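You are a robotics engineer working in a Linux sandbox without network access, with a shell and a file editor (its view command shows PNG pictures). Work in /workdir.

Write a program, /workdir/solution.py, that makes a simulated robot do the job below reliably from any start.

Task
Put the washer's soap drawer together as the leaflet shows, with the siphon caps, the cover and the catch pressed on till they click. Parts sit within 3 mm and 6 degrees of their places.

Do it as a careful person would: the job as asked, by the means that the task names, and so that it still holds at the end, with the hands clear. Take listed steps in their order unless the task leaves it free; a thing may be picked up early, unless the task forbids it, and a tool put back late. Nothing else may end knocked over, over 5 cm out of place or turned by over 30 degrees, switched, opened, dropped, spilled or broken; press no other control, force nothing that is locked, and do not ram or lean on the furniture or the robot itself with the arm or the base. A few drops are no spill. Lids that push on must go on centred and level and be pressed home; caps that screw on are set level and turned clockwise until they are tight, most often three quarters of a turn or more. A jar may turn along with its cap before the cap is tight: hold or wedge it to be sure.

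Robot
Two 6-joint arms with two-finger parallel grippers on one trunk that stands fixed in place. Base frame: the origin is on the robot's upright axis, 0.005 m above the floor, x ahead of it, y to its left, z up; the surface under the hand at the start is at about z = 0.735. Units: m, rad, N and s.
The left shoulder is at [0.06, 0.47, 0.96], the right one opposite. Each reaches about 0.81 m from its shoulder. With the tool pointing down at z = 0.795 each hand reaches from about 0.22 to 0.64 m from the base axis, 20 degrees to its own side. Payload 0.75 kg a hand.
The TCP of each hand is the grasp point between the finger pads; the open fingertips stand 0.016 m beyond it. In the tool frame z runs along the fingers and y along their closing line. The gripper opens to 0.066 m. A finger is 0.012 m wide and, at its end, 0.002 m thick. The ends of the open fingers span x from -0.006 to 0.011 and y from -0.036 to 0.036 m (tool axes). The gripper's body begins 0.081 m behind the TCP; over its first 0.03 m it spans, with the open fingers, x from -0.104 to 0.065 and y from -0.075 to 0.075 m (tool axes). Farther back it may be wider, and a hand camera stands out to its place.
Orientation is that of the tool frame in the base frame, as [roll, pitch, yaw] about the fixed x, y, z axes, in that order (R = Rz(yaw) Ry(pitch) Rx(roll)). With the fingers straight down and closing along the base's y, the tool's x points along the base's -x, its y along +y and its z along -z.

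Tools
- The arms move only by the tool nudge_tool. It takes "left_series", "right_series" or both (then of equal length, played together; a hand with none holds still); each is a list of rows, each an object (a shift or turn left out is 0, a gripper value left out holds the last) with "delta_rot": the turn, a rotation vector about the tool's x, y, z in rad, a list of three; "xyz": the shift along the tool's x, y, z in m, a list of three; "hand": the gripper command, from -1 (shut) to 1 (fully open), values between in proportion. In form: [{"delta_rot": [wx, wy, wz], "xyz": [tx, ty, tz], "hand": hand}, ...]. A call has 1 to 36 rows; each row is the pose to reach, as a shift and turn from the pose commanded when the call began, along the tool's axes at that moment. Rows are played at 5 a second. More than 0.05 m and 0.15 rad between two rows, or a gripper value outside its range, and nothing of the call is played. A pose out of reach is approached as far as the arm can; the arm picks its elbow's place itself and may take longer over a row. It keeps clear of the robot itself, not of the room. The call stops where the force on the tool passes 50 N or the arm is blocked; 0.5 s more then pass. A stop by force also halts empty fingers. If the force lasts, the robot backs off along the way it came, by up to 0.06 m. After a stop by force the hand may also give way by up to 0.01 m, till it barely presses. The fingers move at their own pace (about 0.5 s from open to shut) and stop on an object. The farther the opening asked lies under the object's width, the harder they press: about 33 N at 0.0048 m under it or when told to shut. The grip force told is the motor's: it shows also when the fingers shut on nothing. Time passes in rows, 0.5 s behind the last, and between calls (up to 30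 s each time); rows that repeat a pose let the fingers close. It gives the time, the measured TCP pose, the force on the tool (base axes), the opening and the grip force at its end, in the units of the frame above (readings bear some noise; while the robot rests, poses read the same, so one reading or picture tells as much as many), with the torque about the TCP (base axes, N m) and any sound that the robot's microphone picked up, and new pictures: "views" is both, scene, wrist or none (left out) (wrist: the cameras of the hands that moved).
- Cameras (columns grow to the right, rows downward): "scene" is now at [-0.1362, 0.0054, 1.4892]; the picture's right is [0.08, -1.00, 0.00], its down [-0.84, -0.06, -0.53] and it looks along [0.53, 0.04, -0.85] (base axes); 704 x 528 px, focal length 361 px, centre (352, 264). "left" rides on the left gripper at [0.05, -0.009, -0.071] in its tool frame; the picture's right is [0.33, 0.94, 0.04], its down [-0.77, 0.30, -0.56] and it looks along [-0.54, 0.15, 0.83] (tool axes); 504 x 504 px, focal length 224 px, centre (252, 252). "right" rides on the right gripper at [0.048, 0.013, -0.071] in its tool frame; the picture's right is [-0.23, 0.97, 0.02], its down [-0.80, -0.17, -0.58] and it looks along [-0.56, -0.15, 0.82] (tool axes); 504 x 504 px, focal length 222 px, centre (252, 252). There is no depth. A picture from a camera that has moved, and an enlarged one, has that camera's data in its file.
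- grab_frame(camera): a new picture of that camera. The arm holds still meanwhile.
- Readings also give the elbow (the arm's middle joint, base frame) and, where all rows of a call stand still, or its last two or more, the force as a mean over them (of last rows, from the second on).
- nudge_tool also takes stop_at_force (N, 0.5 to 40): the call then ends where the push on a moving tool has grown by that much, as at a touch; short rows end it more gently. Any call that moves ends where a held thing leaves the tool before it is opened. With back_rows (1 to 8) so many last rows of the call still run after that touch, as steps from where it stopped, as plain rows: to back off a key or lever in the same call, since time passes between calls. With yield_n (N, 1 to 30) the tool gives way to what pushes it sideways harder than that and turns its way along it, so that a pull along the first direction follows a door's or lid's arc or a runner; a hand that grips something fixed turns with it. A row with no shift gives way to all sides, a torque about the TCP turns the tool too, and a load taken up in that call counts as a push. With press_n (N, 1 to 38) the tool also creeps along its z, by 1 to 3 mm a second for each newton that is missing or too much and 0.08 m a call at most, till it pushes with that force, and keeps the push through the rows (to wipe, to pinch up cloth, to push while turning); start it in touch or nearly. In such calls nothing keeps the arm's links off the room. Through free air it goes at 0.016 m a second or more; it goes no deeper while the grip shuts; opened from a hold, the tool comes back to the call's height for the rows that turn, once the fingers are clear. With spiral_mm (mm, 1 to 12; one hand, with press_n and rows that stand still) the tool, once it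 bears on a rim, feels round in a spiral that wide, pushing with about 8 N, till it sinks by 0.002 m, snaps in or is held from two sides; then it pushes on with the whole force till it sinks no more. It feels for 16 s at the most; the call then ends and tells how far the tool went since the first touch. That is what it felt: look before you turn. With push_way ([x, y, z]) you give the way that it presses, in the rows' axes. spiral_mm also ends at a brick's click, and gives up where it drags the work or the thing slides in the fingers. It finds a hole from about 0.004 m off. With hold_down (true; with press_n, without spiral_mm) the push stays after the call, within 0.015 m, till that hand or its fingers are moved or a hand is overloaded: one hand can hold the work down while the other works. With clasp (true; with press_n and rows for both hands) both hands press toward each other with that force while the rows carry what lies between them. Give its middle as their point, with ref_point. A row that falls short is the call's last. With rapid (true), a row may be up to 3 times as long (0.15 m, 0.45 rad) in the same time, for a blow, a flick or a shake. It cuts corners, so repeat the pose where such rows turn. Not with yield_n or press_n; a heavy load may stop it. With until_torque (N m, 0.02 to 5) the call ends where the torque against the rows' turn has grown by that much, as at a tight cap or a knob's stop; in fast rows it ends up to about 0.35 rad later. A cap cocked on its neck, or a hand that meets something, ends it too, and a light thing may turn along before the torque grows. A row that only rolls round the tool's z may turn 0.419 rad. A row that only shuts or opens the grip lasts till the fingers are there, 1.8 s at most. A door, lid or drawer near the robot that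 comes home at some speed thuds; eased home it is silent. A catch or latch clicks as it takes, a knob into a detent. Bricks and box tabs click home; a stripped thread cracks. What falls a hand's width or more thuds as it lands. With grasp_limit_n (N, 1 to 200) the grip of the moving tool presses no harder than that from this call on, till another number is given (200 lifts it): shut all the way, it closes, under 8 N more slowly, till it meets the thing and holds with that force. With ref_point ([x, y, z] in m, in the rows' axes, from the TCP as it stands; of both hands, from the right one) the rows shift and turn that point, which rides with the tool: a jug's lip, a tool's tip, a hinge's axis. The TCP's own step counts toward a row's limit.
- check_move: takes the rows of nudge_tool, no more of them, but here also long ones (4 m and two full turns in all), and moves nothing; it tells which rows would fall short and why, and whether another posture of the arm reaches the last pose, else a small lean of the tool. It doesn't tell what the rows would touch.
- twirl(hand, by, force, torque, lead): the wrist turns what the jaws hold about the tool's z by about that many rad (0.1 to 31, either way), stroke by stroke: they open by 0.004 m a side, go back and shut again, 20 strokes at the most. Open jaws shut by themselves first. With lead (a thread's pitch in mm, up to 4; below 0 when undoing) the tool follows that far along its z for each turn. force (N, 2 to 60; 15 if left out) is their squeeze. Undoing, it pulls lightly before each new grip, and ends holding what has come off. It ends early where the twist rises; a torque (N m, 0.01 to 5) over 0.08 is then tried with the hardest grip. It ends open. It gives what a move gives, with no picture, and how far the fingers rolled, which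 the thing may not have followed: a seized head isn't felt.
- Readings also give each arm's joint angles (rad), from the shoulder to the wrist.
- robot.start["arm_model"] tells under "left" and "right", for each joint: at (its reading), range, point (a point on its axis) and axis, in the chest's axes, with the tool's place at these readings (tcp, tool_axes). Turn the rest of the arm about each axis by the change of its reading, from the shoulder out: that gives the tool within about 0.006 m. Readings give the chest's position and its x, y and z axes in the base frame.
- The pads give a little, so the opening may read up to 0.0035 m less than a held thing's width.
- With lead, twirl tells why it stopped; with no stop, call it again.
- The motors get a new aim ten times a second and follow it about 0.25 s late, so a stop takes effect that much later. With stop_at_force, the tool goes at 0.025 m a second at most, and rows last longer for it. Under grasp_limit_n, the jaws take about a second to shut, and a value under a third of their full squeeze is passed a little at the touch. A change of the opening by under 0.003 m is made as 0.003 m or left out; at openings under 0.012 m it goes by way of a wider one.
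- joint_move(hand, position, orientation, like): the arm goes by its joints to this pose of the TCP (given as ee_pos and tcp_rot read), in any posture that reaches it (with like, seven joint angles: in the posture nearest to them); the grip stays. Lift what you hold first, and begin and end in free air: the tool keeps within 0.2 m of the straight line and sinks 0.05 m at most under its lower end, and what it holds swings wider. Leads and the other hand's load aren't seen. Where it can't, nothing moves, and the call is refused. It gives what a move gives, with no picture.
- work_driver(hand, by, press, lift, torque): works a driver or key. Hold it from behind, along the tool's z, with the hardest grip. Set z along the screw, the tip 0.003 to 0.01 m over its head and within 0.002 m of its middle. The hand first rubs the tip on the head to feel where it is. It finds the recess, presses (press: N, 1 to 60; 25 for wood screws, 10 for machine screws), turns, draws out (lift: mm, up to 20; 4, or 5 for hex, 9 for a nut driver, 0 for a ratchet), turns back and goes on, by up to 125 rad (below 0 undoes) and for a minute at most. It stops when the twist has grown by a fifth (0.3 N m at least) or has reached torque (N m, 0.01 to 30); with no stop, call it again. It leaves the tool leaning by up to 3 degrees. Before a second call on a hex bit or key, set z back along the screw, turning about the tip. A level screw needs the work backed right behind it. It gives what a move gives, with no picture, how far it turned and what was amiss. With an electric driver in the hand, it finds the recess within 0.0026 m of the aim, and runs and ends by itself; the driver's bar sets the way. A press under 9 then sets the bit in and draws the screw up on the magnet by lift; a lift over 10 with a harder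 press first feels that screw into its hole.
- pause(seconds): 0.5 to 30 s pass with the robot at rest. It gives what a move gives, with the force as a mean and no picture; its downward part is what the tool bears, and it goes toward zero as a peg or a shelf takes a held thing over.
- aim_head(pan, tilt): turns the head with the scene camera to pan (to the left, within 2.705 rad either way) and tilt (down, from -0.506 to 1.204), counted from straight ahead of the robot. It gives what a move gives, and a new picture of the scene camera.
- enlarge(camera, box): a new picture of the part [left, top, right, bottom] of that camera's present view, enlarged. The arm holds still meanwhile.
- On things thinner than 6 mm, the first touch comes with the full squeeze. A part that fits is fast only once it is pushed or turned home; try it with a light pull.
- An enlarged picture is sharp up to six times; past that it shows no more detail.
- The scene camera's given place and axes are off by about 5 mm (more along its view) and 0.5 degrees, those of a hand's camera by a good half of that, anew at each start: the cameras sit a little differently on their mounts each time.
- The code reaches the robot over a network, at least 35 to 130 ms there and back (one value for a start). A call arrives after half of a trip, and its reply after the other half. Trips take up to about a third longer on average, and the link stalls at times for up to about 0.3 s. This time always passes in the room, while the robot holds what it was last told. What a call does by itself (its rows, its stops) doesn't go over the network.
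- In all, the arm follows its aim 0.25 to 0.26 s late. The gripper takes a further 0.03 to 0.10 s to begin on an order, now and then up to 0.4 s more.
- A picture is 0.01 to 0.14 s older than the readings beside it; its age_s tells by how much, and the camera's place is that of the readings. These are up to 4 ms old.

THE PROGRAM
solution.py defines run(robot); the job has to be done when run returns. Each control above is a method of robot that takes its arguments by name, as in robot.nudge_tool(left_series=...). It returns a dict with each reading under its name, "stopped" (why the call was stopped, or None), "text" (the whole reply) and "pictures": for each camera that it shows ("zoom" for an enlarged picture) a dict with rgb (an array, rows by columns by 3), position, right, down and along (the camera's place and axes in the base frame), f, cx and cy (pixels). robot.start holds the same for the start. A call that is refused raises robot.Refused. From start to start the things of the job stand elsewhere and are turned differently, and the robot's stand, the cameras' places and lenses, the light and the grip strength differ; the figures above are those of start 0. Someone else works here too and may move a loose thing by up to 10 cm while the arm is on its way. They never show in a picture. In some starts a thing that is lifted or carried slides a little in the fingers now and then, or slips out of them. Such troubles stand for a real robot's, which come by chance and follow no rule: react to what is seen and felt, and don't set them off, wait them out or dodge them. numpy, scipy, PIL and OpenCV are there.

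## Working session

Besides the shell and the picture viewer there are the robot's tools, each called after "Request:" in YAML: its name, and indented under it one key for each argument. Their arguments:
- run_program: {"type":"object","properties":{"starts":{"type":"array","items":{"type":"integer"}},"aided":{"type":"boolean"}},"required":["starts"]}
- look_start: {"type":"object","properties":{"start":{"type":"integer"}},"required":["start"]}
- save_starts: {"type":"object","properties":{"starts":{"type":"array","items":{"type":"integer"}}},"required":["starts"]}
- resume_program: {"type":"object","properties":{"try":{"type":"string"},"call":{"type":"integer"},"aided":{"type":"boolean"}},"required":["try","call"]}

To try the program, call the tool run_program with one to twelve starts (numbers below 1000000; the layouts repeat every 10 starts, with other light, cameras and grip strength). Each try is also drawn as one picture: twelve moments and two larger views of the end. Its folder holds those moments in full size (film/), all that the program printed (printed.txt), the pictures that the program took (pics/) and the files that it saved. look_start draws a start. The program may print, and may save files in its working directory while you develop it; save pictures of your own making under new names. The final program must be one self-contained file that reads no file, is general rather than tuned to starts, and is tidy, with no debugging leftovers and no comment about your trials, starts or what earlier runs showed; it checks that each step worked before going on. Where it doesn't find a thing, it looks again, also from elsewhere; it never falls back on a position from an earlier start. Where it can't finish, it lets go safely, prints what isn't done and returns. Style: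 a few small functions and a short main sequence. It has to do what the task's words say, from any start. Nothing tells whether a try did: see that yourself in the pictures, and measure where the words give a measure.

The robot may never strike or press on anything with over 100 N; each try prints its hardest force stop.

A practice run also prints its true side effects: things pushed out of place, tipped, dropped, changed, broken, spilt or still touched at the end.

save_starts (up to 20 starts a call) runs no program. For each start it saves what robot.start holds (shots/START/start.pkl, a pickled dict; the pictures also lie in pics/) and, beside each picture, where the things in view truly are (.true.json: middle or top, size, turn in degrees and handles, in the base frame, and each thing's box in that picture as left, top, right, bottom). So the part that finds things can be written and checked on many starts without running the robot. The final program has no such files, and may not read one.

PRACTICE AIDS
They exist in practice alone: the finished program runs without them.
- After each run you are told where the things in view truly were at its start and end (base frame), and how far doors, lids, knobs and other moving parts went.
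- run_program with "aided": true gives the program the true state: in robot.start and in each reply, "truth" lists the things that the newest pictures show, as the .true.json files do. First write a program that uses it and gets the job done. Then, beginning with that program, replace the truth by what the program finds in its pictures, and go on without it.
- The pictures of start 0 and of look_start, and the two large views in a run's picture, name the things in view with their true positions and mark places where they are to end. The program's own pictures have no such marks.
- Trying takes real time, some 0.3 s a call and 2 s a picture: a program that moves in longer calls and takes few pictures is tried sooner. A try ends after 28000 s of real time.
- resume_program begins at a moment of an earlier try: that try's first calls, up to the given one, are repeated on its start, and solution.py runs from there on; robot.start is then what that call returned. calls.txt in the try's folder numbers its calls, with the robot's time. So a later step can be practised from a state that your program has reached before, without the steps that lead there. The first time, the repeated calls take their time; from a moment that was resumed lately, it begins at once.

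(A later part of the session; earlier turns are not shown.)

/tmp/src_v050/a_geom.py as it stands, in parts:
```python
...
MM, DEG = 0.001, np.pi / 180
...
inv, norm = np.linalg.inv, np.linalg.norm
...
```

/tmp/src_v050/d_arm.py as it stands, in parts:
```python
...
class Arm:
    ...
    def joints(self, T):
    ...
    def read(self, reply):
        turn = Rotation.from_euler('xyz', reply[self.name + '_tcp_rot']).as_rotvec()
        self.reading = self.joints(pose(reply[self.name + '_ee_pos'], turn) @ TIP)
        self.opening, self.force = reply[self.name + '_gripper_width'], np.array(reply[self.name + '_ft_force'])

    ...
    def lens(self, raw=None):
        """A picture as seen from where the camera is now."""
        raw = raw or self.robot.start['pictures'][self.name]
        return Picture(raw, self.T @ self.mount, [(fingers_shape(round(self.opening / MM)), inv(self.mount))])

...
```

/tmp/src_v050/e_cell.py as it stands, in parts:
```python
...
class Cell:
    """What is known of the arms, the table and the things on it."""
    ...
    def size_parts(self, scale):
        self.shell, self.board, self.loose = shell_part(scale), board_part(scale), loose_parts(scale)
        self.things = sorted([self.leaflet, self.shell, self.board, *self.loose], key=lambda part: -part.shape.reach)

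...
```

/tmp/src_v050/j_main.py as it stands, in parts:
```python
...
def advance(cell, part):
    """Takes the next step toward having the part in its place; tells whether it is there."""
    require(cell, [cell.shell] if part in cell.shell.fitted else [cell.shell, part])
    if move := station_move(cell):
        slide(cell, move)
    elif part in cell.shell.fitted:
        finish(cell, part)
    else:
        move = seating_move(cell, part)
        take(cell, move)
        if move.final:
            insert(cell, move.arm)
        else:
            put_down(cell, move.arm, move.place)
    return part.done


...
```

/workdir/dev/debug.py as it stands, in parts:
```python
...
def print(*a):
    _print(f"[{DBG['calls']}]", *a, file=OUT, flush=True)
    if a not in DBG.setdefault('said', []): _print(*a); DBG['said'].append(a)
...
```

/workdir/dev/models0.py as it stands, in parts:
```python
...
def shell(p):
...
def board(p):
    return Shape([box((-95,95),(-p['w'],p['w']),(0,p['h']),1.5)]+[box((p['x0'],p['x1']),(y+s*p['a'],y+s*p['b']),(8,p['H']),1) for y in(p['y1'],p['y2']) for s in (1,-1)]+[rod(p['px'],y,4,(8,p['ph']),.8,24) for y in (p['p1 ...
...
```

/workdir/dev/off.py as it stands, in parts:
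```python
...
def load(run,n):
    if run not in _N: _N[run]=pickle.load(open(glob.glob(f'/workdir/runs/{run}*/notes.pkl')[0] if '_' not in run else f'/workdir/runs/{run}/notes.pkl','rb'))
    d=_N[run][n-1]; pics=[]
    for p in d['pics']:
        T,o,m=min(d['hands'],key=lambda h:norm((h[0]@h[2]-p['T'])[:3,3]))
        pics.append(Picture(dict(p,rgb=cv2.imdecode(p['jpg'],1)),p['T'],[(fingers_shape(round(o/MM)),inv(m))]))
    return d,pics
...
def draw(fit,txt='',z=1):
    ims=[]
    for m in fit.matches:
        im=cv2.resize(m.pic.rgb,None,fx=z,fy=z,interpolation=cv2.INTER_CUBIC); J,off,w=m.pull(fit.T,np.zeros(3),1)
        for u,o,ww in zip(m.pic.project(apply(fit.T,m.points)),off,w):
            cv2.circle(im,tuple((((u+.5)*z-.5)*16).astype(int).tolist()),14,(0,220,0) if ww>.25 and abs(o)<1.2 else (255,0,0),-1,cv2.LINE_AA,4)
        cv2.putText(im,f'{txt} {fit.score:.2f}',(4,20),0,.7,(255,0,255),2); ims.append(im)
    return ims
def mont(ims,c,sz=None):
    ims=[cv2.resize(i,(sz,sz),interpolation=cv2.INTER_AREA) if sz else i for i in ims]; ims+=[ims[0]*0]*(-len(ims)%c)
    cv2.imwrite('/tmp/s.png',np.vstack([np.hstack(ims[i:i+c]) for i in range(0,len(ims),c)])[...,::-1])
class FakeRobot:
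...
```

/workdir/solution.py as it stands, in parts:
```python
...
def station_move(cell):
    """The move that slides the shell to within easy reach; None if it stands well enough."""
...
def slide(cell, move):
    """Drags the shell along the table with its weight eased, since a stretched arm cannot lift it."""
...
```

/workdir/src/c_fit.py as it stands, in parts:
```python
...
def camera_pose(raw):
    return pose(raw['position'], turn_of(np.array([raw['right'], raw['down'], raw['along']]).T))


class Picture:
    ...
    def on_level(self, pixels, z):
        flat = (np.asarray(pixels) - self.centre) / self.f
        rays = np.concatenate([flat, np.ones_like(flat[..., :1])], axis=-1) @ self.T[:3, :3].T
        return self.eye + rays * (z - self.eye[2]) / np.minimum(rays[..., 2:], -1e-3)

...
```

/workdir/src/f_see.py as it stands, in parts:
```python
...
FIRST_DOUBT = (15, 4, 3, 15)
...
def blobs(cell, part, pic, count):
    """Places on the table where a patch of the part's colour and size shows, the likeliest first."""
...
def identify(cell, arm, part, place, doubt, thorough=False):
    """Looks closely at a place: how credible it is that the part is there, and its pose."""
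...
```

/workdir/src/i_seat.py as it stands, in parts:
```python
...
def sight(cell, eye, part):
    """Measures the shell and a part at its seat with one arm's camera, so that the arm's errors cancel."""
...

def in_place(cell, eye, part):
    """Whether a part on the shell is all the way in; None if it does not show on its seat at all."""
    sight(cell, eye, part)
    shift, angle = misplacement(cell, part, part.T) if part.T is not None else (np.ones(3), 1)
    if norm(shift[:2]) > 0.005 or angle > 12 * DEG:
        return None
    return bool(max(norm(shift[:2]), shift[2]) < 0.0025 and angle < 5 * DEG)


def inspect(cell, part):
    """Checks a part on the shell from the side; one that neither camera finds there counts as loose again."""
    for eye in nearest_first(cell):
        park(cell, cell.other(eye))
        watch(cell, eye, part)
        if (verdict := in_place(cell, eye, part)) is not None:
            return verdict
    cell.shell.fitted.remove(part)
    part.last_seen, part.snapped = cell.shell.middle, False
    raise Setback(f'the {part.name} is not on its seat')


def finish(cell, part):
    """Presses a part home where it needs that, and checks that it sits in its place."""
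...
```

```bash
cd /workdir && sed -n 75,185p src/d_arm.py; cat > /tmp/an2.py <<'EOF'
exec(open('/workdir/dev/off.py').read())
import json
def raw(run,n):
    f=glob.glob(f'/workdir/runs/{run}/pics/{n}_*.json')[0]; d=json.load(open(f)); d['rgb']=cv2.imread(f[:-4]+'png')[...,::-1].copy(); return d,f
run='053_start5528'
N=pickle.load(open('/workdir/runs/054_start5528/notes.pkl','rb')); d=N[-1]
cell=Cell(FakeRobot(5528)); m0=[a.mount for a in cell.arms]; cell.size_parts(d['scale']); cell.table=d['table']
off=np.array([0.92,0.16,-0.19,-2.91,-0.75,1.3,-0.23,0.66,-0.97,0.2,-0.49,-0.62]).reshape(2,6)*DEG
for a,(T,o,m),f in zip(cell.arms,d['hands'],off): a.mount=m; a.offsets=f; a.opening=.066
cell.board.T=d['world'].get('board'); cell.leaflet.T=d['world'].get('leaflet')
NF=int(sys.argv[1]); cell.shell.fitted=cell.loose[:NF]
ims=[]
def note(tag,part,pic,fit,*a):
    print('   ',tag,'%.2f'%fit.score,a,fit.T[:3,3],np.arctan2(fit.T[1,0],fit.T[0,0])/DEG)
    if a[0]>.3: ims.extend(draw(fit))
k=1
for n in range(606,680):
    try: r,f=raw(run,n)
    except IndexError: continue
    if 'left' in f: k=1
    if 'right' in f: k=0
    a=cell.arms[k]; a.reading=a.joints(camera_pose(r)@inv(m0[k])); p=a.lens(r)
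    if 'zoom' not in f: print(n,f[-10:],[b[:2] for b in blobs(cell,cell.shell,p,3)]); continue
    place=p.on_level(p.size/2,cell.table+.03)
    if norm(place[:2]-[.528,.22])>.1: continue
    print(n,place); a.close_up=lambda *x:p
    identify(cell,a,cell.shell,place,FIRST_DOUBT)
mont(ims[:8],4,330)
EOF
python3 /tmp/an2.py 6
```

```text
    def strain(self, T):
        """A cost that grows toward the joints' limits; inf beyond them."""
        q = self.joints(T)
        margin = np.minimum(np.minimum(q, q - self.offsets) - JOINT_LOW, JOINT_HIGH - q + self.offsets)
        return np.where(margin > 0, LIMIT_COSTS * np.exp(-abs(margin) / LIMIT_SPANS), np.inf).sum(axis=-1)

    def call(self, control, **arguments):
        try:
            reply = getattr(self.robot, control)(**arguments)
        except self.robot.Refused as refusal:
            raise Setback(f'the robot refused: {refusal}') from refusal
        self.snapped |= bool(re.search('heard:.*(snap|click)', reply['text']))
        return reply

    def read(self, reply):
        turn = Rotation.from_euler('xyz', reply[self.name + '_tcp_rot']).as_rotvec()
        self.reading = self.joints(pose(reply[self.name + '_ee_pos'], turn) @ TIP)
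        self.opening, self.force = reply[self.name + '_gripper_width'], np.array(reply[self.name + '_ft_force'])

    @property
    def q(self):
        return self.reading + self.offsets

    @property
    def T(self):
        return self.forward(self.q)

    @property
    def target(self):
        return self.forward(self.goal + self.offsets)

    def relax(self):
        """In free air: counts the next move from where the arm has really got to."""
        self.goal, self.aim = self.reading, self.reading + self.lead - SAG

    def play(self, aims):
        """Sends joint commands as rows of the tool."""
        steps = [self.aim]
        for aim in aims:
            change = inv(self.forward(steps[-1])) @ self.forward(aim)
            count = 1 + int(max(norm(change[:3, 3]) / 0.04, norm(turn_of(change)) / 0.13))
            steps += list(np.linspace(steps[-1], aim, count + 1)[1:])
        steps.append(steps[-1])
        for first in range(1, len(steps), 36):
            batch = steps[first:first + 36]
            moves = [TIP @ inv(self.forward(self.aim)) @ self.forward(aim) @ inv(TIP) for aim in batch]
            rows = [{'xyz': T[:3, 3].tolist(), 'delta_rot': turn_of(T).tolist(), 'hand': self.grip} for T in moves]
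            reply = self.call('nudge_tool', **{self.name + '_series': rows}, views='none')
            self.read(reply)
            self.aim = batch[-1]
            if reply['stopped']:
                self.relax()
                raise Setback(f"the {self.name} arm stopped: {reply['stopped']}")

    def follow(self, path, free=True):
        """Moves through the poses, each joint's command leading by what its friction holds it back."""
        aims = []
        for goal in np.clip(self.joints(np.array(path)) - self.offsets, JOINT_LOW - 0.04, JOINT_HIGH + 0.04):
            self.lead = np.clip(self.lead + 12 * (goal - self.goal), -STICTION, STICTION)
            self.goal = goal
            aims.append(goal + self.lead - SAG)
        self.play(aims)
        if free:
            self.relax()

    def go(self, *stops, step=0.01, free=True):
        stops = [self.target, *stops]
        self.follow([T for a, b in zip(stops, stops[1:]) for T in line(a, b, step)], free)

    def shift(self, by, free=True):
        self.go(shifted(by) @ self.target, step=0.01 if norm(by) < 0.01 else 0.005, free=free)

    def lean(self, force):
        """The change of the joint commands under which the resting fingertips exert a force."""
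        *frames, tip = self.frames(self.q)
        levers = [np.cross(T[:3, :3] @ axis, tip[:3, 3] - T[:3, 3]) for T, axis in zip(frames, (Z, Y, Y, Z, Y, Z))]
        return np.array(levers) @ force / STIFFNESS

    def unload(self):
        """Stops pushing on what the hand touches."""
        self.play([self.reading + self.lead - SAG])
        self.relax()

    def set_opening(self, opening):
        self.grip = float(np.clip(2 * opening / WIDEST - 1, -1, 1))
        self.play([self.aim] * 3)

    def lens(self, raw=None):
        """A picture as seen from where the camera is now."""
        raw = raw or self.robot.start['pictures'][self.name]
        return Picture(raw, self.T @ self.mount, [(fingers_shape(round(self.opening / MM)), inv(self.mount))])

    def picture(self):
        return self.lens(self.call('grab_frame', camera=self.name)['pictures'][self.name])

    def close_up(self, points, margin):
        """An enlarged picture of the points, with a margin (m) around them."""
        lens = self.lens()
        rim = lens.project(points[:, None] + margin * np.vstack([lens.T[:3, :2].T, -lens.T[:3, :2].T]))
        low, high = np.clip([rim.min(axis=(0, 1)), rim.max(axis=(0, 1))], 0, lens.size)
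        half = int(np.clip(max(high - low) / 2, lens.size.min() / 12, lens.size.min() / 2))
        x, y = np.clip((low + high) / 2, half, lens.size - half).astype(int).tolist()
        reply = self.call('enlarge', camera=self.name, box=[x - half, y - half, x + half, y + half])
        return self.lens(reply['pictures']['zoom'])

    def bodies(self, T):
        """The hand and its load at a pose."""
        load = [(self.load.shape, T @ self.hold)] if self.load else []
        return [(hand_shape(round(self.opening / MM)), T), *load]


610 _left.json [array([0.53, 0.21]), array([0.45, 0.7 ]), array([0.53, 0.36])]
616 _left.json [array([0.53, 0.28]), array([0.68, 0.7 ]), array([0.37, 0.7 ])]
622 right.json [array([0.59, 0.69]), array([0.56, 0.54]), array([0.55, 0.39])]
627 right.json [array([0.54, 0.24]), array([0.65, 0.7 ]), array([0.49, 0.7 ])]
633 _left.json [array([0.51, 0.17]), array([0.57, 0.31])]
636 _left.json [array([0.56, 0.29]), array([0.51, 0.15]), array([0.66, 0.18])]
641 _left.json [array([0.56, 0.34]), array([0.52, 0.19]), array([ 0.3, -0.7])]
642 [0.59 0.16 0.77]
    identify 0.27 (np.float64(0.1593034740265417), '') [0.53 0.18 0.74] 179.28874719185512
645 right.json [array([ 0.49, -0.7 ]), array([ 0.52, -0.34])]
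648 right.json [array([ 0.87, -0.69]), array([ 0.72, -0.67]), array([ 0.53, -0.27])]
653 right.json [array([ 0.87, -0.66])]
656 right.json [array([0.53, 0.21]), array([0.62, 0.33]), array([0.87, 0.61])]
659 [0.48 0.15 0.77]
    identify 0.73 (np.float64(0.7209749157654619), '') [0.53 0.22 0.74] 179.71504361407386
662 _left.json [array([0.63, 0.7 ]), array([0.47, 0.32])]
665 _left.json [array([0.52, 0.08]), array([0.56, 0.7 ]), array([0.87, 0.7 ])]
671 _left.json [array([0.53, 0.21]), array([0.48, 0.7 ]), array([0.62, 0.33])]
676 _left.json [array([0.53, 0.21]), array([0.61, 0.34]), array([0.68, 0.19])]
677 [0.45 0.18 0.77]
    identify 0.83 (np.float64(0.8276902216783253), '') [0.53 0.22 0.74] 179.66561341551466
```

View /tmp/s.png

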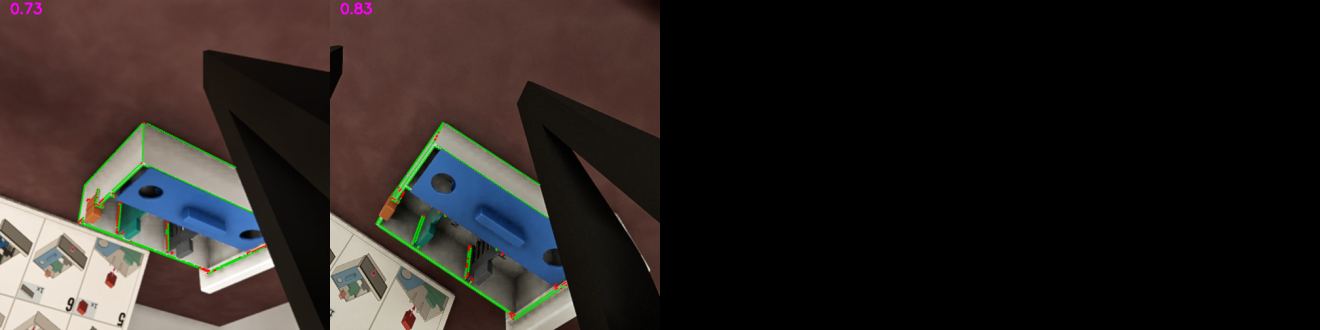

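```bash
cd /workdir && python3 - <<'EOF'
def edit(p,a,b):
    s=open(p).read(); assert s.count(a)==1,a; open(p,'w').write(s.replace(a,b))
edit('src/j_main.py','''    if move := station_move(cell):
        slide(cell, move)
    elif part in cell.shell.fitted:
        finish(cell, part)
    else:
''','''    if move := station_move(cell):
        slide(cell, move)
    elif part in cell.shell.fitted:
        finish(cell, part)
    elif not part.clicks and seated(cell, part):
        cell.shell.fitted.append(part)
    else:
''')
edit('src/i_seat.py','''def in_place(cell, eye, part):
    """Whether a part on the shell is all the way in; None if it does not show on its seat at all."""
    sight(cell, eye, part)
    shift, angle''','''def seated(cell, part):
    """Whether a part was last seen all the way in; None if it did not show on its seat at all."""
    shift, angle''')
edit('src/i_seat.py','''def inspect(cell, part):''','''def in_place(cell, eye, part):
    sight(cell, eye, part)
    return seated(cell, part)


def inspect(cell, part):''')
EOF
sh dev/final.sh; cp solution.py /tmp/solution_v055.py; wc solution.py
```

```text
undefined set()
unused {'run', '__init__', '_'}
unused attrs set()
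lines 1756 long []
 1756 11384 87571 solution.py
```

Request:
run_program:
  starts: [6640,6641,6642,6643,6644,6645,6646,6647,6648,6649,5527,5528]

```text
start 6640: the program ran to its end; ended at 1028 s after 551 calls; force stops 0; side effects: none; picture: runs/057_start6640/film.png
truly, at the start (base frame, m): soap drawer shell middle [0.507, 0.119, 0.765], turned 96.0 degrees; liquid gate middle [0.471, -0.077, 0.779], turned 112.0 degrees; powder comb middle [0.505, -0.063, 0.779], turned 121.0 degrees; drawer front middle [0.575, 0.392, 0.774], turned -178.0 degrees; siphon cap middle [0.617, -0.294, 0.745], turned -60.0 degrees; siphon cap middle [0.704, -0.252, 0.746], turned -24.0 degrees; softener cover middle [0.507, 0.27, 0.748], turned -92.0 degrees; drawer catch middle [0.611, -0.035, 0.741], turned 48.0 degrees; slotted board middle [0.511, -0.102, 0.748], turned -68.0 degrees
truly, at the end (base frame, m): soap drawer shell middle [0.33, 0.044, 0.765], turned 156.0 degrees; liquid gate middle [0.341, -0.014, 0.773], turned 156.0 degrees; powder comb middle [0.373, 0.058, 0.773], turned 156.0 degrees; drawer front middle [0.375, 0.146, 0.774], turned 156.0 degrees; siphon cap middle [0.316, 0.106, 0.763], turned 125.0 degrees; softener cover middle [0.296, 0.06, 0.798], turned 156.0 degrees; drawer catch middle [0.319, -0.063, 0.793], turned -24.0 degrees
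Setback: the right arm stopped: stopped in row 7 (right hand): the held thing left the tool; the commanded pose is now the measured one.
The soap drawer is assembled.

start 6641: the program ran to its end; ended at 1012 s after 555 calls; force stops 0; side effects: none; picture: runs/057_start6641/film.png
truly, at the start (base frame, m): soap drawer shell middle [0.475, -0.082, 0.766], turned 92.0 degrees; liquid gate middle [0.443, -0.232, 0.782], turned 91.0 degrees; powder comb middle [0.47, -0.258, 0.782], turned 85.0 degrees; drawer front middle [0.577, 0.315, 0.777], turned 89.0 degrees; siphon cap middle [0.494, -0.424, 0.745], turned -102.0 degrees; siphon cap middle [0.667, -0.325, 0.745], turned 28.0 degrees; softener cover middle [0.474, 0.117, 0.747], turned -111.0 degrees; drawer catch middle [0.578, -0.259, 0.741], turned -49.0 degrees; slotted board middle [0.46, -0.296, 0.747], turned -90.0 degrees
truly, at the end (base frame, m): soap drawer shell middle [0.332, -0.049, 0.766], turned 92.0 degrees; liquid gate middle [0.281, -0.087, 0.776], turned -87.0 degrees; powder comb middle [0.367, -0.083, 0.776], turned -88.0 degrees; drawer front middle [0.455, -0.045, 0.777], turned 93.0 degrees; siphon cap middle [0.278, -0.01, 0.764], turned 124.0 degrees; softener cover middle [0.332, -0.008, 0.803], turned -88.0 degrees; drawer catch middle [0.222, -0.09, 0.797], turned 92.0 degrees; slotted board middle [0.46, -0.296, 0.747], turned -90.0 degrees
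Setback: the catch does not lie as planned.
Setback: the catch is not where it was.
The soap drawer is assembled.

start 6642: the program ran to its end; ended at 1031 s after 553 calls; force stops 0; side effects: none; picture: runs/057_start6642/film.png
truly, at the start (base frame, m): soap drawer shell middle [0.482, -0.026, 0.774], turned 94.0 degrees; liquid gate middle [0.409, -0.236, 0.79], turned 85.0 degrees; powder comb middle [0.469, -0.249, 0.79], turned 89.0 degrees; drawer front middle [0.67, 0.178, 0.785], turned -97.0 degrees; siphon cap middle [0.614, -0.354, 0.752], turned -87.0 degrees; siphon cap middle [0.511, -0.321, 0.761], turned 88.0 degrees; softener cover middle [0.406, 0.126, 0.755], turned 95.0 degrees; drawer catch middle [0.644, -0.123, 0.748], turned -175.0 degrees; slotted board middle [0.455, -0.291, 0.755], turned -93.0 degrees
truly, at the end (base frame, m): soap drawer shell middle [0.349, -0.052, 0.774], turned 92.0 degrees; liquid gate middle [0.295, -0.09, 0.784], turned 92.0 degrees; powder comb middle [0.383, -0.087, 0.784], turned 92.0 degrees; drawer front middle [0.474, -0.048, 0.785], turned 92.0 degrees; siphon cap middle [0.405, -0.008, 0.772], turned -104.0 degrees; siphon cap middle [0.293, -0.011, 0.772], turned -90.0 degrees; softener cover middle [0.349, -0.009, 0.812], turned 92.0 degrees; drawer catch middle [0.235, -0.093, 0.805], turned 92.0 degrees; slotted board middle [0.455, -0.291, 0.755], turned -93.0 degrees
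Setback: the rear cap does not lie as planned.
The soap drawer is assembled.

start 6643: the program ran to its end; ended at 1086 s after 574 calls; force stops 0; side effects: none; picture: runs/057_start6643/film.png
truly, at the start (base frame, m): soap drawer shell middle [0.419, 0.102, 0.766], turned -81.0 degrees; liquid gate middle [0.459, -0.048, 0.782], turned 109.0 degrees; powder comb middle [0.418, -0.072, 0.782], turned 96.0 degrees; drawer front middle [0.597, 0.518, 0.776], turned 18.0 degrees; siphon cap middle [0.722, -0.204, 0.744], turned -47.0 degrees; siphon cap middle [0.378, -0.305, 0.745], turned 48.0 degrees; softener cover middle [0.661, 0.262, 0.747], turned 73.0 degrees; drawer catch middle [0.533, -0.277, 0.74], turned 113.0 degrees; slotted board middle [0.454, -0.111, 0.747], turned -84.0 degrees
truly, at the end (base frame, m): soap drawer shell middle [0.414, 0.102, 0.766], turned -79.0 degrees; liquid gate middle [0.459, 0.148, 0.775], turned 101.0 degrees; powder comb middle [0.374, 0.131, 0.775], turned 101.0 degrees; drawer front middle [0.291, 0.079, 0.776], turned -79.0 degrees; siphon cap middle [0.366, 0.05, 0.764], turned -179.0 degrees; softener cover middle [0.42, 0.061, 0.803], turned 101.0 degrees; drawer catch middle [0.518, 0.159, 0.797], turned -79.0 degrees
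Setback: the right arm stopped: stopped in row 6 (right hand): the held thing left the tool; the commanded pose is now the measured one.
Setback: the right arm stopped: stopped in row 8 (right hand): the held thing left the tool; the commanded pose is now the measured one.
The soap drawer is assembled.

start 6644: the program ran to its end; ended at 1124 s after 619 calls; force stops 0; side effects: none; picture: runs/057_start6644/film.png
truly, at the start (base frame, m): soap drawer shell middle [0.421, 0.024, 0.778], turned 88.0 degrees; liquid gate middle [0.431, -0.17, 0.793], turned 108.0 degrees; powder comb middle [0.471, -0.147, 0.793], turned 115.0 degrees; drawer front middle [0.602, 0.304, 0.788], turned 108.0 degrees; siphon cap middle [0.404, -0.264, 0.762], turned -113.0 degrees; siphon cap middle [0.422, -0.076, 0.757], turned 107.0 degrees; softener cover middle [0.457, 0.322, 0.76], turned -30.0 degrees; drawer catch middle [0.607, -0.111, 0.753], turned 102.0 degrees; slotted board middle [0.46, -0.197, 0.76], turned -65.0 degrees
truly, at the end (base frame, m): soap drawer shell middle [0.353, 0.026, 0.778], turned 117.0 degrees; liquid gate middle [0.323, -0.028, 0.787], turned 117.0 degrees; powder comb middle [0.397, 0.01, 0.787], turned 117.0 degrees; drawer front middle [0.46, 0.08, 0.788], turned 117.0 degrees; siphon cap middle [0.383, 0.087, 0.776], turned -67.0 degrees; siphon cap middle [0.289, 0.038, 0.776], turned 61.0 degrees; softener cover middle [0.336, 0.063, 0.814], turned -63.0 degrees; drawer catch middle [0.272, -0.055, 0.808], turned 118.0 degrees; slotted board middle [0.458, -0.199, 0.76], turned -65.0 degrees
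Setback: the catch is not where it was.
The soap drawer is assembled.

start 6645: the program ran to its end; ended at 1033 s after 589 calls; force stops 0; side effects: none; picture: runs/057_start6645/film.png
truly, at the start (base frame, m): soap drawer shell middle [0.5, -0.073, 0.772], turned 68.0 degrees; liquid gate middle [0.338, -0.315, 0.786], turned -85.0 degrees; powder comb middle [0.414, -0.303, 0.786], turned 96.0 degrees; drawer front middle [0.528, 0.296, 0.782], turned 83.0 degrees; siphon cap middle [0.592, -0.256, 0.754], turned 6.0 degrees; siphon cap middle [0.591, -0.406, 0.754], turned 99.0 degrees; softener cover middle [0.565, 0.096, 0.756], turned -108.0 degrees; drawer catch middle [0.633, -0.168, 0.75], turned 170.0 degrees; slotted board middle [0.39, -0.343, 0.756], turned -84.0 degrees
truly, at the end (base frame, m): soap drawer shell middle [0.353, -0.04, 0.772], turned 159.0 degrees; liquid gate middle [0.367, -0.096, 0.781], turned -21.0 degrees; powder comb middle [0.394, -0.024, 0.781], turned -21.0 degrees; drawer front middle [0.392, 0.061, 0.782], turned 159.0 degrees; siphon cap middle [0.337, 0.02, 0.771], turned -39.0 degrees; softener cover middle [0.319, -0.026, 0.805], turned 159.0 degrees; drawer catch middle [0.347, -0.145, 0.8], turned -21.0 degrees; slotted board middle [0.389, -0.343, 0.756], turned -84.0 degrees
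Setback: the front cap does not let the fingers get around it.
The soap drawer is assembled.

start 6646: the program ran to its end; ended at 1174 s after 646 calls; force stops 0; side effects: none; picture: runs/057_start6646/film.png
truly, at the start (base frame, m): soap drawer shell middle [0.486, -0.012, 0.762], turned -1.0 degrees; liquid gate middle [0.456, -0.308, 0.777], turned 98.0 degrees; powder comb middle [0.494, -0.285, 0.777], turned 87.0 degrees; drawer front middle [0.665, 0.259, 0.772], turned 77.0 degrees; siphon cap middle [0.391, -0.337, 0.743], turned -125.0 degrees; siphon cap middle [0.599, -0.29, 0.743], turned -153.0 degrees; softener cover middle [0.49, 0.295, 0.745], turned 138.0 degrees; drawer catch middle [0.502, -0.447, 0.738], turned -171.0 degrees; slotted board middle [0.5, -0.325, 0.745], turned -83.0 degrees
truly, at the end (base frame, m): soap drawer shell middle [0.351, -0.071, 0.762], turned 28.0 degrees; liquid gate middle [0.299, -0.044, 0.771], turned 28.0 degrees; powder comb middle [0.336, -0.114, 0.771], turned -152.0 degrees; drawer front middle [0.405, -0.17, 0.772], turned 28.0 degrees; siphon cap middle [0.409, -0.099, 0.76], turned 160.0 degrees; softener cover middle [0.385, -0.054, 0.796], turned -152.0 degrees; drawer catch middle [0.273, 0.004, 0.79], turned 26.0 degrees; slotted board middle [0.5, -0.325, 0.745], turned -83.0 degrees
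Setback: the front is not where it was.
Setback: the front is not where it was.
The soap drawer is assembled.

start 6647: the program ran to its end; ended at 1209 s after 647 calls; force stops 0; side effects: none; picture: runs/057_start6647/film.png
truly, at the start (base frame, m): soap drawer shell middle [0.549, -0.011, 0.781], turned 69.0 degrees; liquid gate middle [0.544, -0.208, 0.796], turned 44.0 degrees; powder comb middle [0.58, -0.234, 0.796], turned 33.0 degrees; drawer front middle [0.464, 0.357, 0.791], turned 150.0 degrees; siphon cap middle [0.578, -0.319, 0.765], turned -35.0 degrees; siphon cap middle [0.65, -0.176, 0.76], turned 49.0 degrees; softener cover middle [0.401, 0.153, 0.762], turned 93.0 degrees; drawer catch middle [0.599, 0.19, 0.755], turned 114.0 degrees; slotted board middle [0.536, -0.259, 0.762], turned -136.0 degrees
truly, at the end (base frame, m): soap drawer shell middle [0.356, -0.034, 0.781], turned 97.0 degrees; liquid gate middle [0.308, -0.075, 0.79], turned -83.0 degrees; powder comb middle [0.393, -0.064, 0.79], turned -83.0 degrees; drawer front middle [0.478, -0.019, 0.791], turned 97.0 degrees; siphon cap middle [0.298, 0.0, 0.779], turned -101.0 degrees; softener cover middle [0.352, 0.007, 0.817], turned 97.0 degrees; drawer catch middle [0.249, -0.083, 0.811], turned -83.0 degrees; slotted board middle [0.536, -0.259, 0.762], turned -136.0 degrees
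Setback: the comb does not lie as planned.
Setback: the gate does not lie as planned.
Setback: the front is not where it was.
The soap drawer is assembled.

start 6648: the program ran to its end; ended at 1006 s after 566 calls; force stops 0; side effects: none; picture: runs/057_start6648/film.png
truly, at the start (base frame, m): soap drawer shell middle [0.548, 0.033, 0.771], turned 95.0 degrees; liquid gate middle [0.484, -0.208, 0.786], turned 101.0 degrees; powder comb middle [0.523, -0.202, 0.786], turned 99.0 degrees; drawer front middle [0.432, 0.297, 0.781], turned 15.0 degrees; siphon cap middle [0.582, -0.097, 0.749], turned 51.0 degrees; siphon cap middle [0.419, -0.275, 0.749], turned 168.0 degrees; softener cover middle [0.522, 0.171, 0.751], turned -84.0 degrees; drawer catch middle [0.398, -0.222, 0.745], turned 129.0 degrees; slotted board middle [0.524, -0.244, 0.751], turned -79.0 degrees
truly, at the end (base frame, m): soap drawer shell middle [0.342, -0.018, 0.771], turned 98.0 degrees; liquid gate middle [0.294, -0.06, 0.78], turned -82.0 degrees; powder comb middle [0.379, -0.049, 0.78], turned 98.0 degrees; drawer front middle [0.464, -0.001, 0.781], turned 98.0 degrees; siphon cap middle [0.283, 0.016, 0.768], turned -59.0 degrees; softener cover middle [0.337, 0.024, 0.808], turned -82.0 degrees; drawer catch middle [0.235, -0.07, 0.801], turned -82.0 degrees; slotted board middle [0.522, -0.244, 0.751], turned -79.0 degrees
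Setback: the shell does not lie as planned.
The soap drawer is assembled.

start 6649: the program ran to its end; ended at 1111 s after 608 calls; force stops 0; side effects: none; picture: runs/057_start6649/film.png
truly, at the start (base frame, m): soap drawer shell middle [0.438, -0.07, 0.774], turned 91.0 degrees; liquid gate middle [0.544, -0.312, 0.789], turned 80.0 degrees; powder comb middle [0.605, -0.323, 0.789], turned 80.0 degrees; drawer front middle [0.624, 0.291, 0.784], turned 7.0 degrees; siphon cap middle [0.637, -0.163, 0.753], turned 23.0 degrees; siphon cap middle [0.426, -0.461, 0.753], turned -48.0 degrees; softener cover middle [0.444, 0.092, 0.755], turned -92.0 degrees; drawer catch middle [0.598, -0.022, 0.748], turned -81.0 degrees; slotted board middle [0.567, -0.358, 0.755], turned -100.0 degrees
truly, at the end (base frame, m): soap drawer shell middle [0.32, -0.078, 0.774], turned 91.0 degrees; liquid gate middle [0.269, -0.114, 0.783], turned -89.0 degrees; powder comb middle [0.354, -0.113, 0.783], turned 91.0 degrees; drawer front middle [0.443, -0.076, 0.784], turned 91.0 degrees; siphon cap middle [0.267, -0.037, 0.772], turned -77.0 degrees; softener cover middle [0.321, -0.037, 0.81], turned -89.0 degrees; drawer catch middle [0.209, -0.115, 0.804], turned -89.0 degrees; slotted board middle [0.565, -0.358, 0.755], turned -100.0 degrees
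Setback: the catch is not where it was.
The soap drawer is assembled.

start 5527: the program ran to its end; ended at 1097 s after 601 calls; force stops 0; side effects: none; picture: runs/057_start5527/film.png
truly, at the start (base frame, m): soap drawer shell middle [0.549, -0.011, 0.781], turned 69.0 degrees; liquid gate middle [0.544, -0.208, 0.796], turned 44.0 degrees; powder comb middle [0.58, -0.234, 0.796], turned 33.0 degrees; drawer front middle [0.464, 0.357, 0.791], turned 150.0 degrees; siphon cap middle [0.583, -0.379, 0.76], turned 87.0 degrees; siphon cap middle [0.655, -0.179, 0.76], turned 31.0 degrees; softener cover middle [0.401, 0.153, 0.762], turned 93.0 degrees; drawer catch middle [0.599, 0.19, 0.755], turned 114.0 degrees; slotted board middle [0.536, -0.259, 0.762], turned -136.0 degrees
truly, at the end (base frame, m): soap drawer shell middle [0.354, -0.03, 0.781], turned 97.0 degrees; liquid gate middle [0.306, -0.072, 0.79], turned 97.0 degrees; powder comb middle [0.392, -0.061, 0.79], turned 97.0 degrees; drawer front middle [0.476, -0.015, 0.791], turned 97.0 degrees; siphon cap middle [0.296, 0.004, 0.779], turned -121.0 degrees; siphon cap middle [0.404, 0.018, 0.779], turned -136.0 degrees; softener cover middle [0.35, 0.011, 0.817], turned -82.0 degrees; drawer catch middle [0.248, -0.08, 0.811], turned 98.0 degrees; slotted board middle [0.535, -0.26, 0.762], turned -136.0 degrees
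Setback: the front cap does not let the fingers get around it.
Setback: the cover is not where it was.
The soap drawer is assembled.

start 5528: the program ran to its end; ended at 1098 s after 570 calls; force stops 0; side effects: none; picture: runs/057_start5528/film.png
truly, at the start (base frame, m): soap drawer shell middle [0.548, 0.033, 0.771], turned 95.0 degrees; liquid gate middle [0.484, -0.208, 0.786], turned 101.0 degrees; powder comb middle [0.523, -0.202, 0.786], turned 99.0 degrees; drawer front middle [0.432, 0.297, 0.781], turned 15.0 degrees; siphon cap middle [0.578, -0.094, 0.749], turned 63.0 degrees; siphon cap middle [0.419, -0.277, 0.749], turned 167.0 degrees; softener cover middle [0.522, 0.171, 0.751], turned -84.0 degrees; drawer catch middle [0.398, -0.222, 0.745], turned 129.0 degrees; slotted board middle [0.524, -0.244, 0.751], turned -79.0 degrees
truly, at the end (base frame, m): soap drawer shell middle [0.349, -0.047, 0.771], turned 160.0 degrees; liquid gate middle [0.366, -0.11, 0.78], turned 160.0 degrees; powder comb middle [0.396, -0.028, 0.78], turned 160.0 degrees; drawer front middle [0.393, 0.068, 0.781], turned 160.0 degrees; siphon cap middle [0.292, -0.083, 0.768], turned -50.0 degrees; siphon cap middle [0.33, 0.02, 0.768], turned -175.0 degrees; softener cover middle [0.311, -0.031, 0.808], turned 159.0 degrees; drawer catch middle [0.344, -0.166, 0.801], turned -21.0 degrees; slotted board middle [0.523, -0.244, 0.751], turned -79.0 degrees
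Setback: the shell is not where it was.
The soap drawer is assembled.
```

```bash
cd /workdir && cat dev/ends.py && ls runs/057_start6640 && python3 dev/ends.py <<'EOF'
6640;shell 330 44 765 156;gate 341 -14 773 156;comb 373 58 773 156;front 375 146 774 156;cap 316 106 763 125;cover 296 60 798 156;catch 319 -63 793 -24
6641;shell 332 -49 766 92;gate 281 -87 776 -87;comb 367 -83 776 -88;front 455 -45 777 93;cap 278 -10 764 124;cover 332 -8 803 -88;catch 222 -90 797 92
6642;shell 349 -52 774 92;gate 295 -90 784 92;comb 383 -87 784 92;front 474 -48 785 92;cap 405 -8 772 0;cap 293 -11 772 0;cover 349 -9 812 92;catch 235 -93 805 92
6643;shell 414 102 766 -79;gate 459 148 775 101;comb 374 131 775 101;front 291 79 776 -79;cap 366 50 764 0;cover 420 61 803 101;catch 518 159 797 -79
6644;shell 353 26 778 117;gate 323 -28 787 117;comb 397 10 787 117;front 460 80 788 117;cap 383 87 776 0;cap 289 38 776 0;cover 336 63 814 -63;catch 272 -55 808 118
6645;shell 353 -40 772 159;gate 367 -96 781 -21;comb 394 -24 781 -21;front 392 61 782 159;cap 337 20 771 0;cover 319 -26 805 159;catch 347 -145 800 -21
6646;shell 351 -71 762 28;gate 299 -44 771 28;comb 336 -114 771 -152;front 405 -170 772 28;cap 409 -99 760 0;cover 385 -54 796 -152;catch 273 4 790 26
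6647;shell 356 -34 781 97;gate 308 -75 790 -83;comb 393 -64 790 -83;front 478 -19 791 97;cap 298 0 779 0;cover 352 7 817 97;catch 249 -83 811 -83
6648;shell 342 -18 771 98;gate 294 -60 780 -82;comb 379 -49 780 98;front 464 -1 781 98;cap 283 16 768 0;cover 337 24 808 -82;catch 235 -70 801 -82
6649;shell 320 -78 774 91;gate 269 -114 783 -89;comb 354 -113 783 91;front 443 -76 784 91;cap 267 -37 772 0;cover 321 -37 810 -89;catch 209 -115 804 -89
5527;shell 354 -30 781 97;gate 306 -72 790 97;comb 392 -61 790 97;front 476 -15 791 97;cap 296 4 779 0;cap 404 18 779 0;cover 350 11 817 -82;catch 248 -80 811 98
5528;shell 349 -47 771 160;gate 366 -110 780 160;comb 396 -28 780 160;front 393 68 781 160;cap 292 -83 768 0;cap 330 20 768 0;cover 311 -31 808 159;catch 344 -166 801 -21
EOF
```

```text
# ends.py : offsets from the seats, from "truly, at the end" numbers (x y z yaw) given on stdin
import sys,numpy as np
SEAT={'gate':[(-34.25,52,39)],'comb':[(-34.25,-30,39)],'front':[(0,-115.6,41)],'cap':[(39.25,52,28),(39.25,-52,28)],'cover':[(39.25,0,65)],'catch':[(-34.25,108.5,60)]}
for line in sys.stdin:
    name,*items=line.strip().split(';'); P=[(i.split()[0],np.array(i.split()[1:],float)) for i in items]
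    s=P[0][1]; a=np.radians(s[3]); R=np.array([[np.cos(a),np.sin(a),0],[-np.sin(a),np.cos(a),0],[0,0,1]])
    L=[(n,R@(p[:3]-s[:3]),p[3]-s[3]) for n,p in P[1:]]
    S=[min((np.array(q)-(0,1.5,30) for q in SEAT[n]),key=lambda q:np.linalg.norm(q-l)) for n,l,_ in L]
    k=sum(l@q for (_,l,_),q in zip(L,S))/sum(q@q for q in S)
    print(name,'scale %.3f'%k,' '.join('%s %.1f%s'%(n,np.linalg.norm(l-k*q),'' if n=='cap' else '/%d'%abs((t+90)%180-90 if n!='front' else (t+180)%360-180)) for (n,l,t),q in zip(L,S)))
calls.txt
film
film.png
pics
printed.txt
solution.py
6640 scale 0.956 gate 1.1/0 comb 1.1/0 front 1.6/0 cap 0.5 cover 0.8/0 catch 1.0/0
6641 scale 1.047 gate 0.9/1 comb 1.2/0 front 0.8/1 cap 0.4 cover 0.4/0 catch 1.5/0
6642 scale 1.074 gate 1.3/0 comb 1.3/0 front 1.1/0 cap 0.2 cap 0.8 cover 0.9/0 catch 1.3/0
6643 scale 1.060 gate 0.8/0 comb 0.7/0 front 2.1/0 cap 0.4 cover 0.4/0 catch 1.0/0
6644 scale 1.020 gate 0.5/0 comb 0.7/0 front 1.4/0 cap 0.7 cap 0.3 cover 0.7/0 catch 0.8/1
6645 scale 0.934 gate 1.3/0 comb 0.8/0 front 1.1/0 cap 0.9 cover 0.6/0 catch 0.3/0
6646 scale 0.964 gate 0.6/0 comb 0.8/0 front 1.4/0 cap 0.4 cover 0.6/0 catch 1.2/2
6647 scale 1.044 gate 1.0/0 comb 1.5/0 front 1.6/0 cap 0.7 cover 0.8/0 catch 1.4/0
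6648 scale 1.053 gate 1.3/0 comb 1.0/0 front 1.6/0 cap 1.2 cover 1.2/0 catch 1.8/0
6649 scale 1.042 gate 1.2/0 comb 0.7/0 front 1.8/0 cap 1.1 cover 0.5/0 catch 1.4/0
5527 scale 1.045 gate 0.4/0 comb 1.2/0 front 1.6/0 cap 0.7 cap 0.7 cover 0.8/1 catch 1.7/1
5528 scale 1.056 gate 1.5/0 comb 1.7/0 front 2.6/0 cap 0.9 cap 1.1 cover 0.5/1 catch 1.8/1
```

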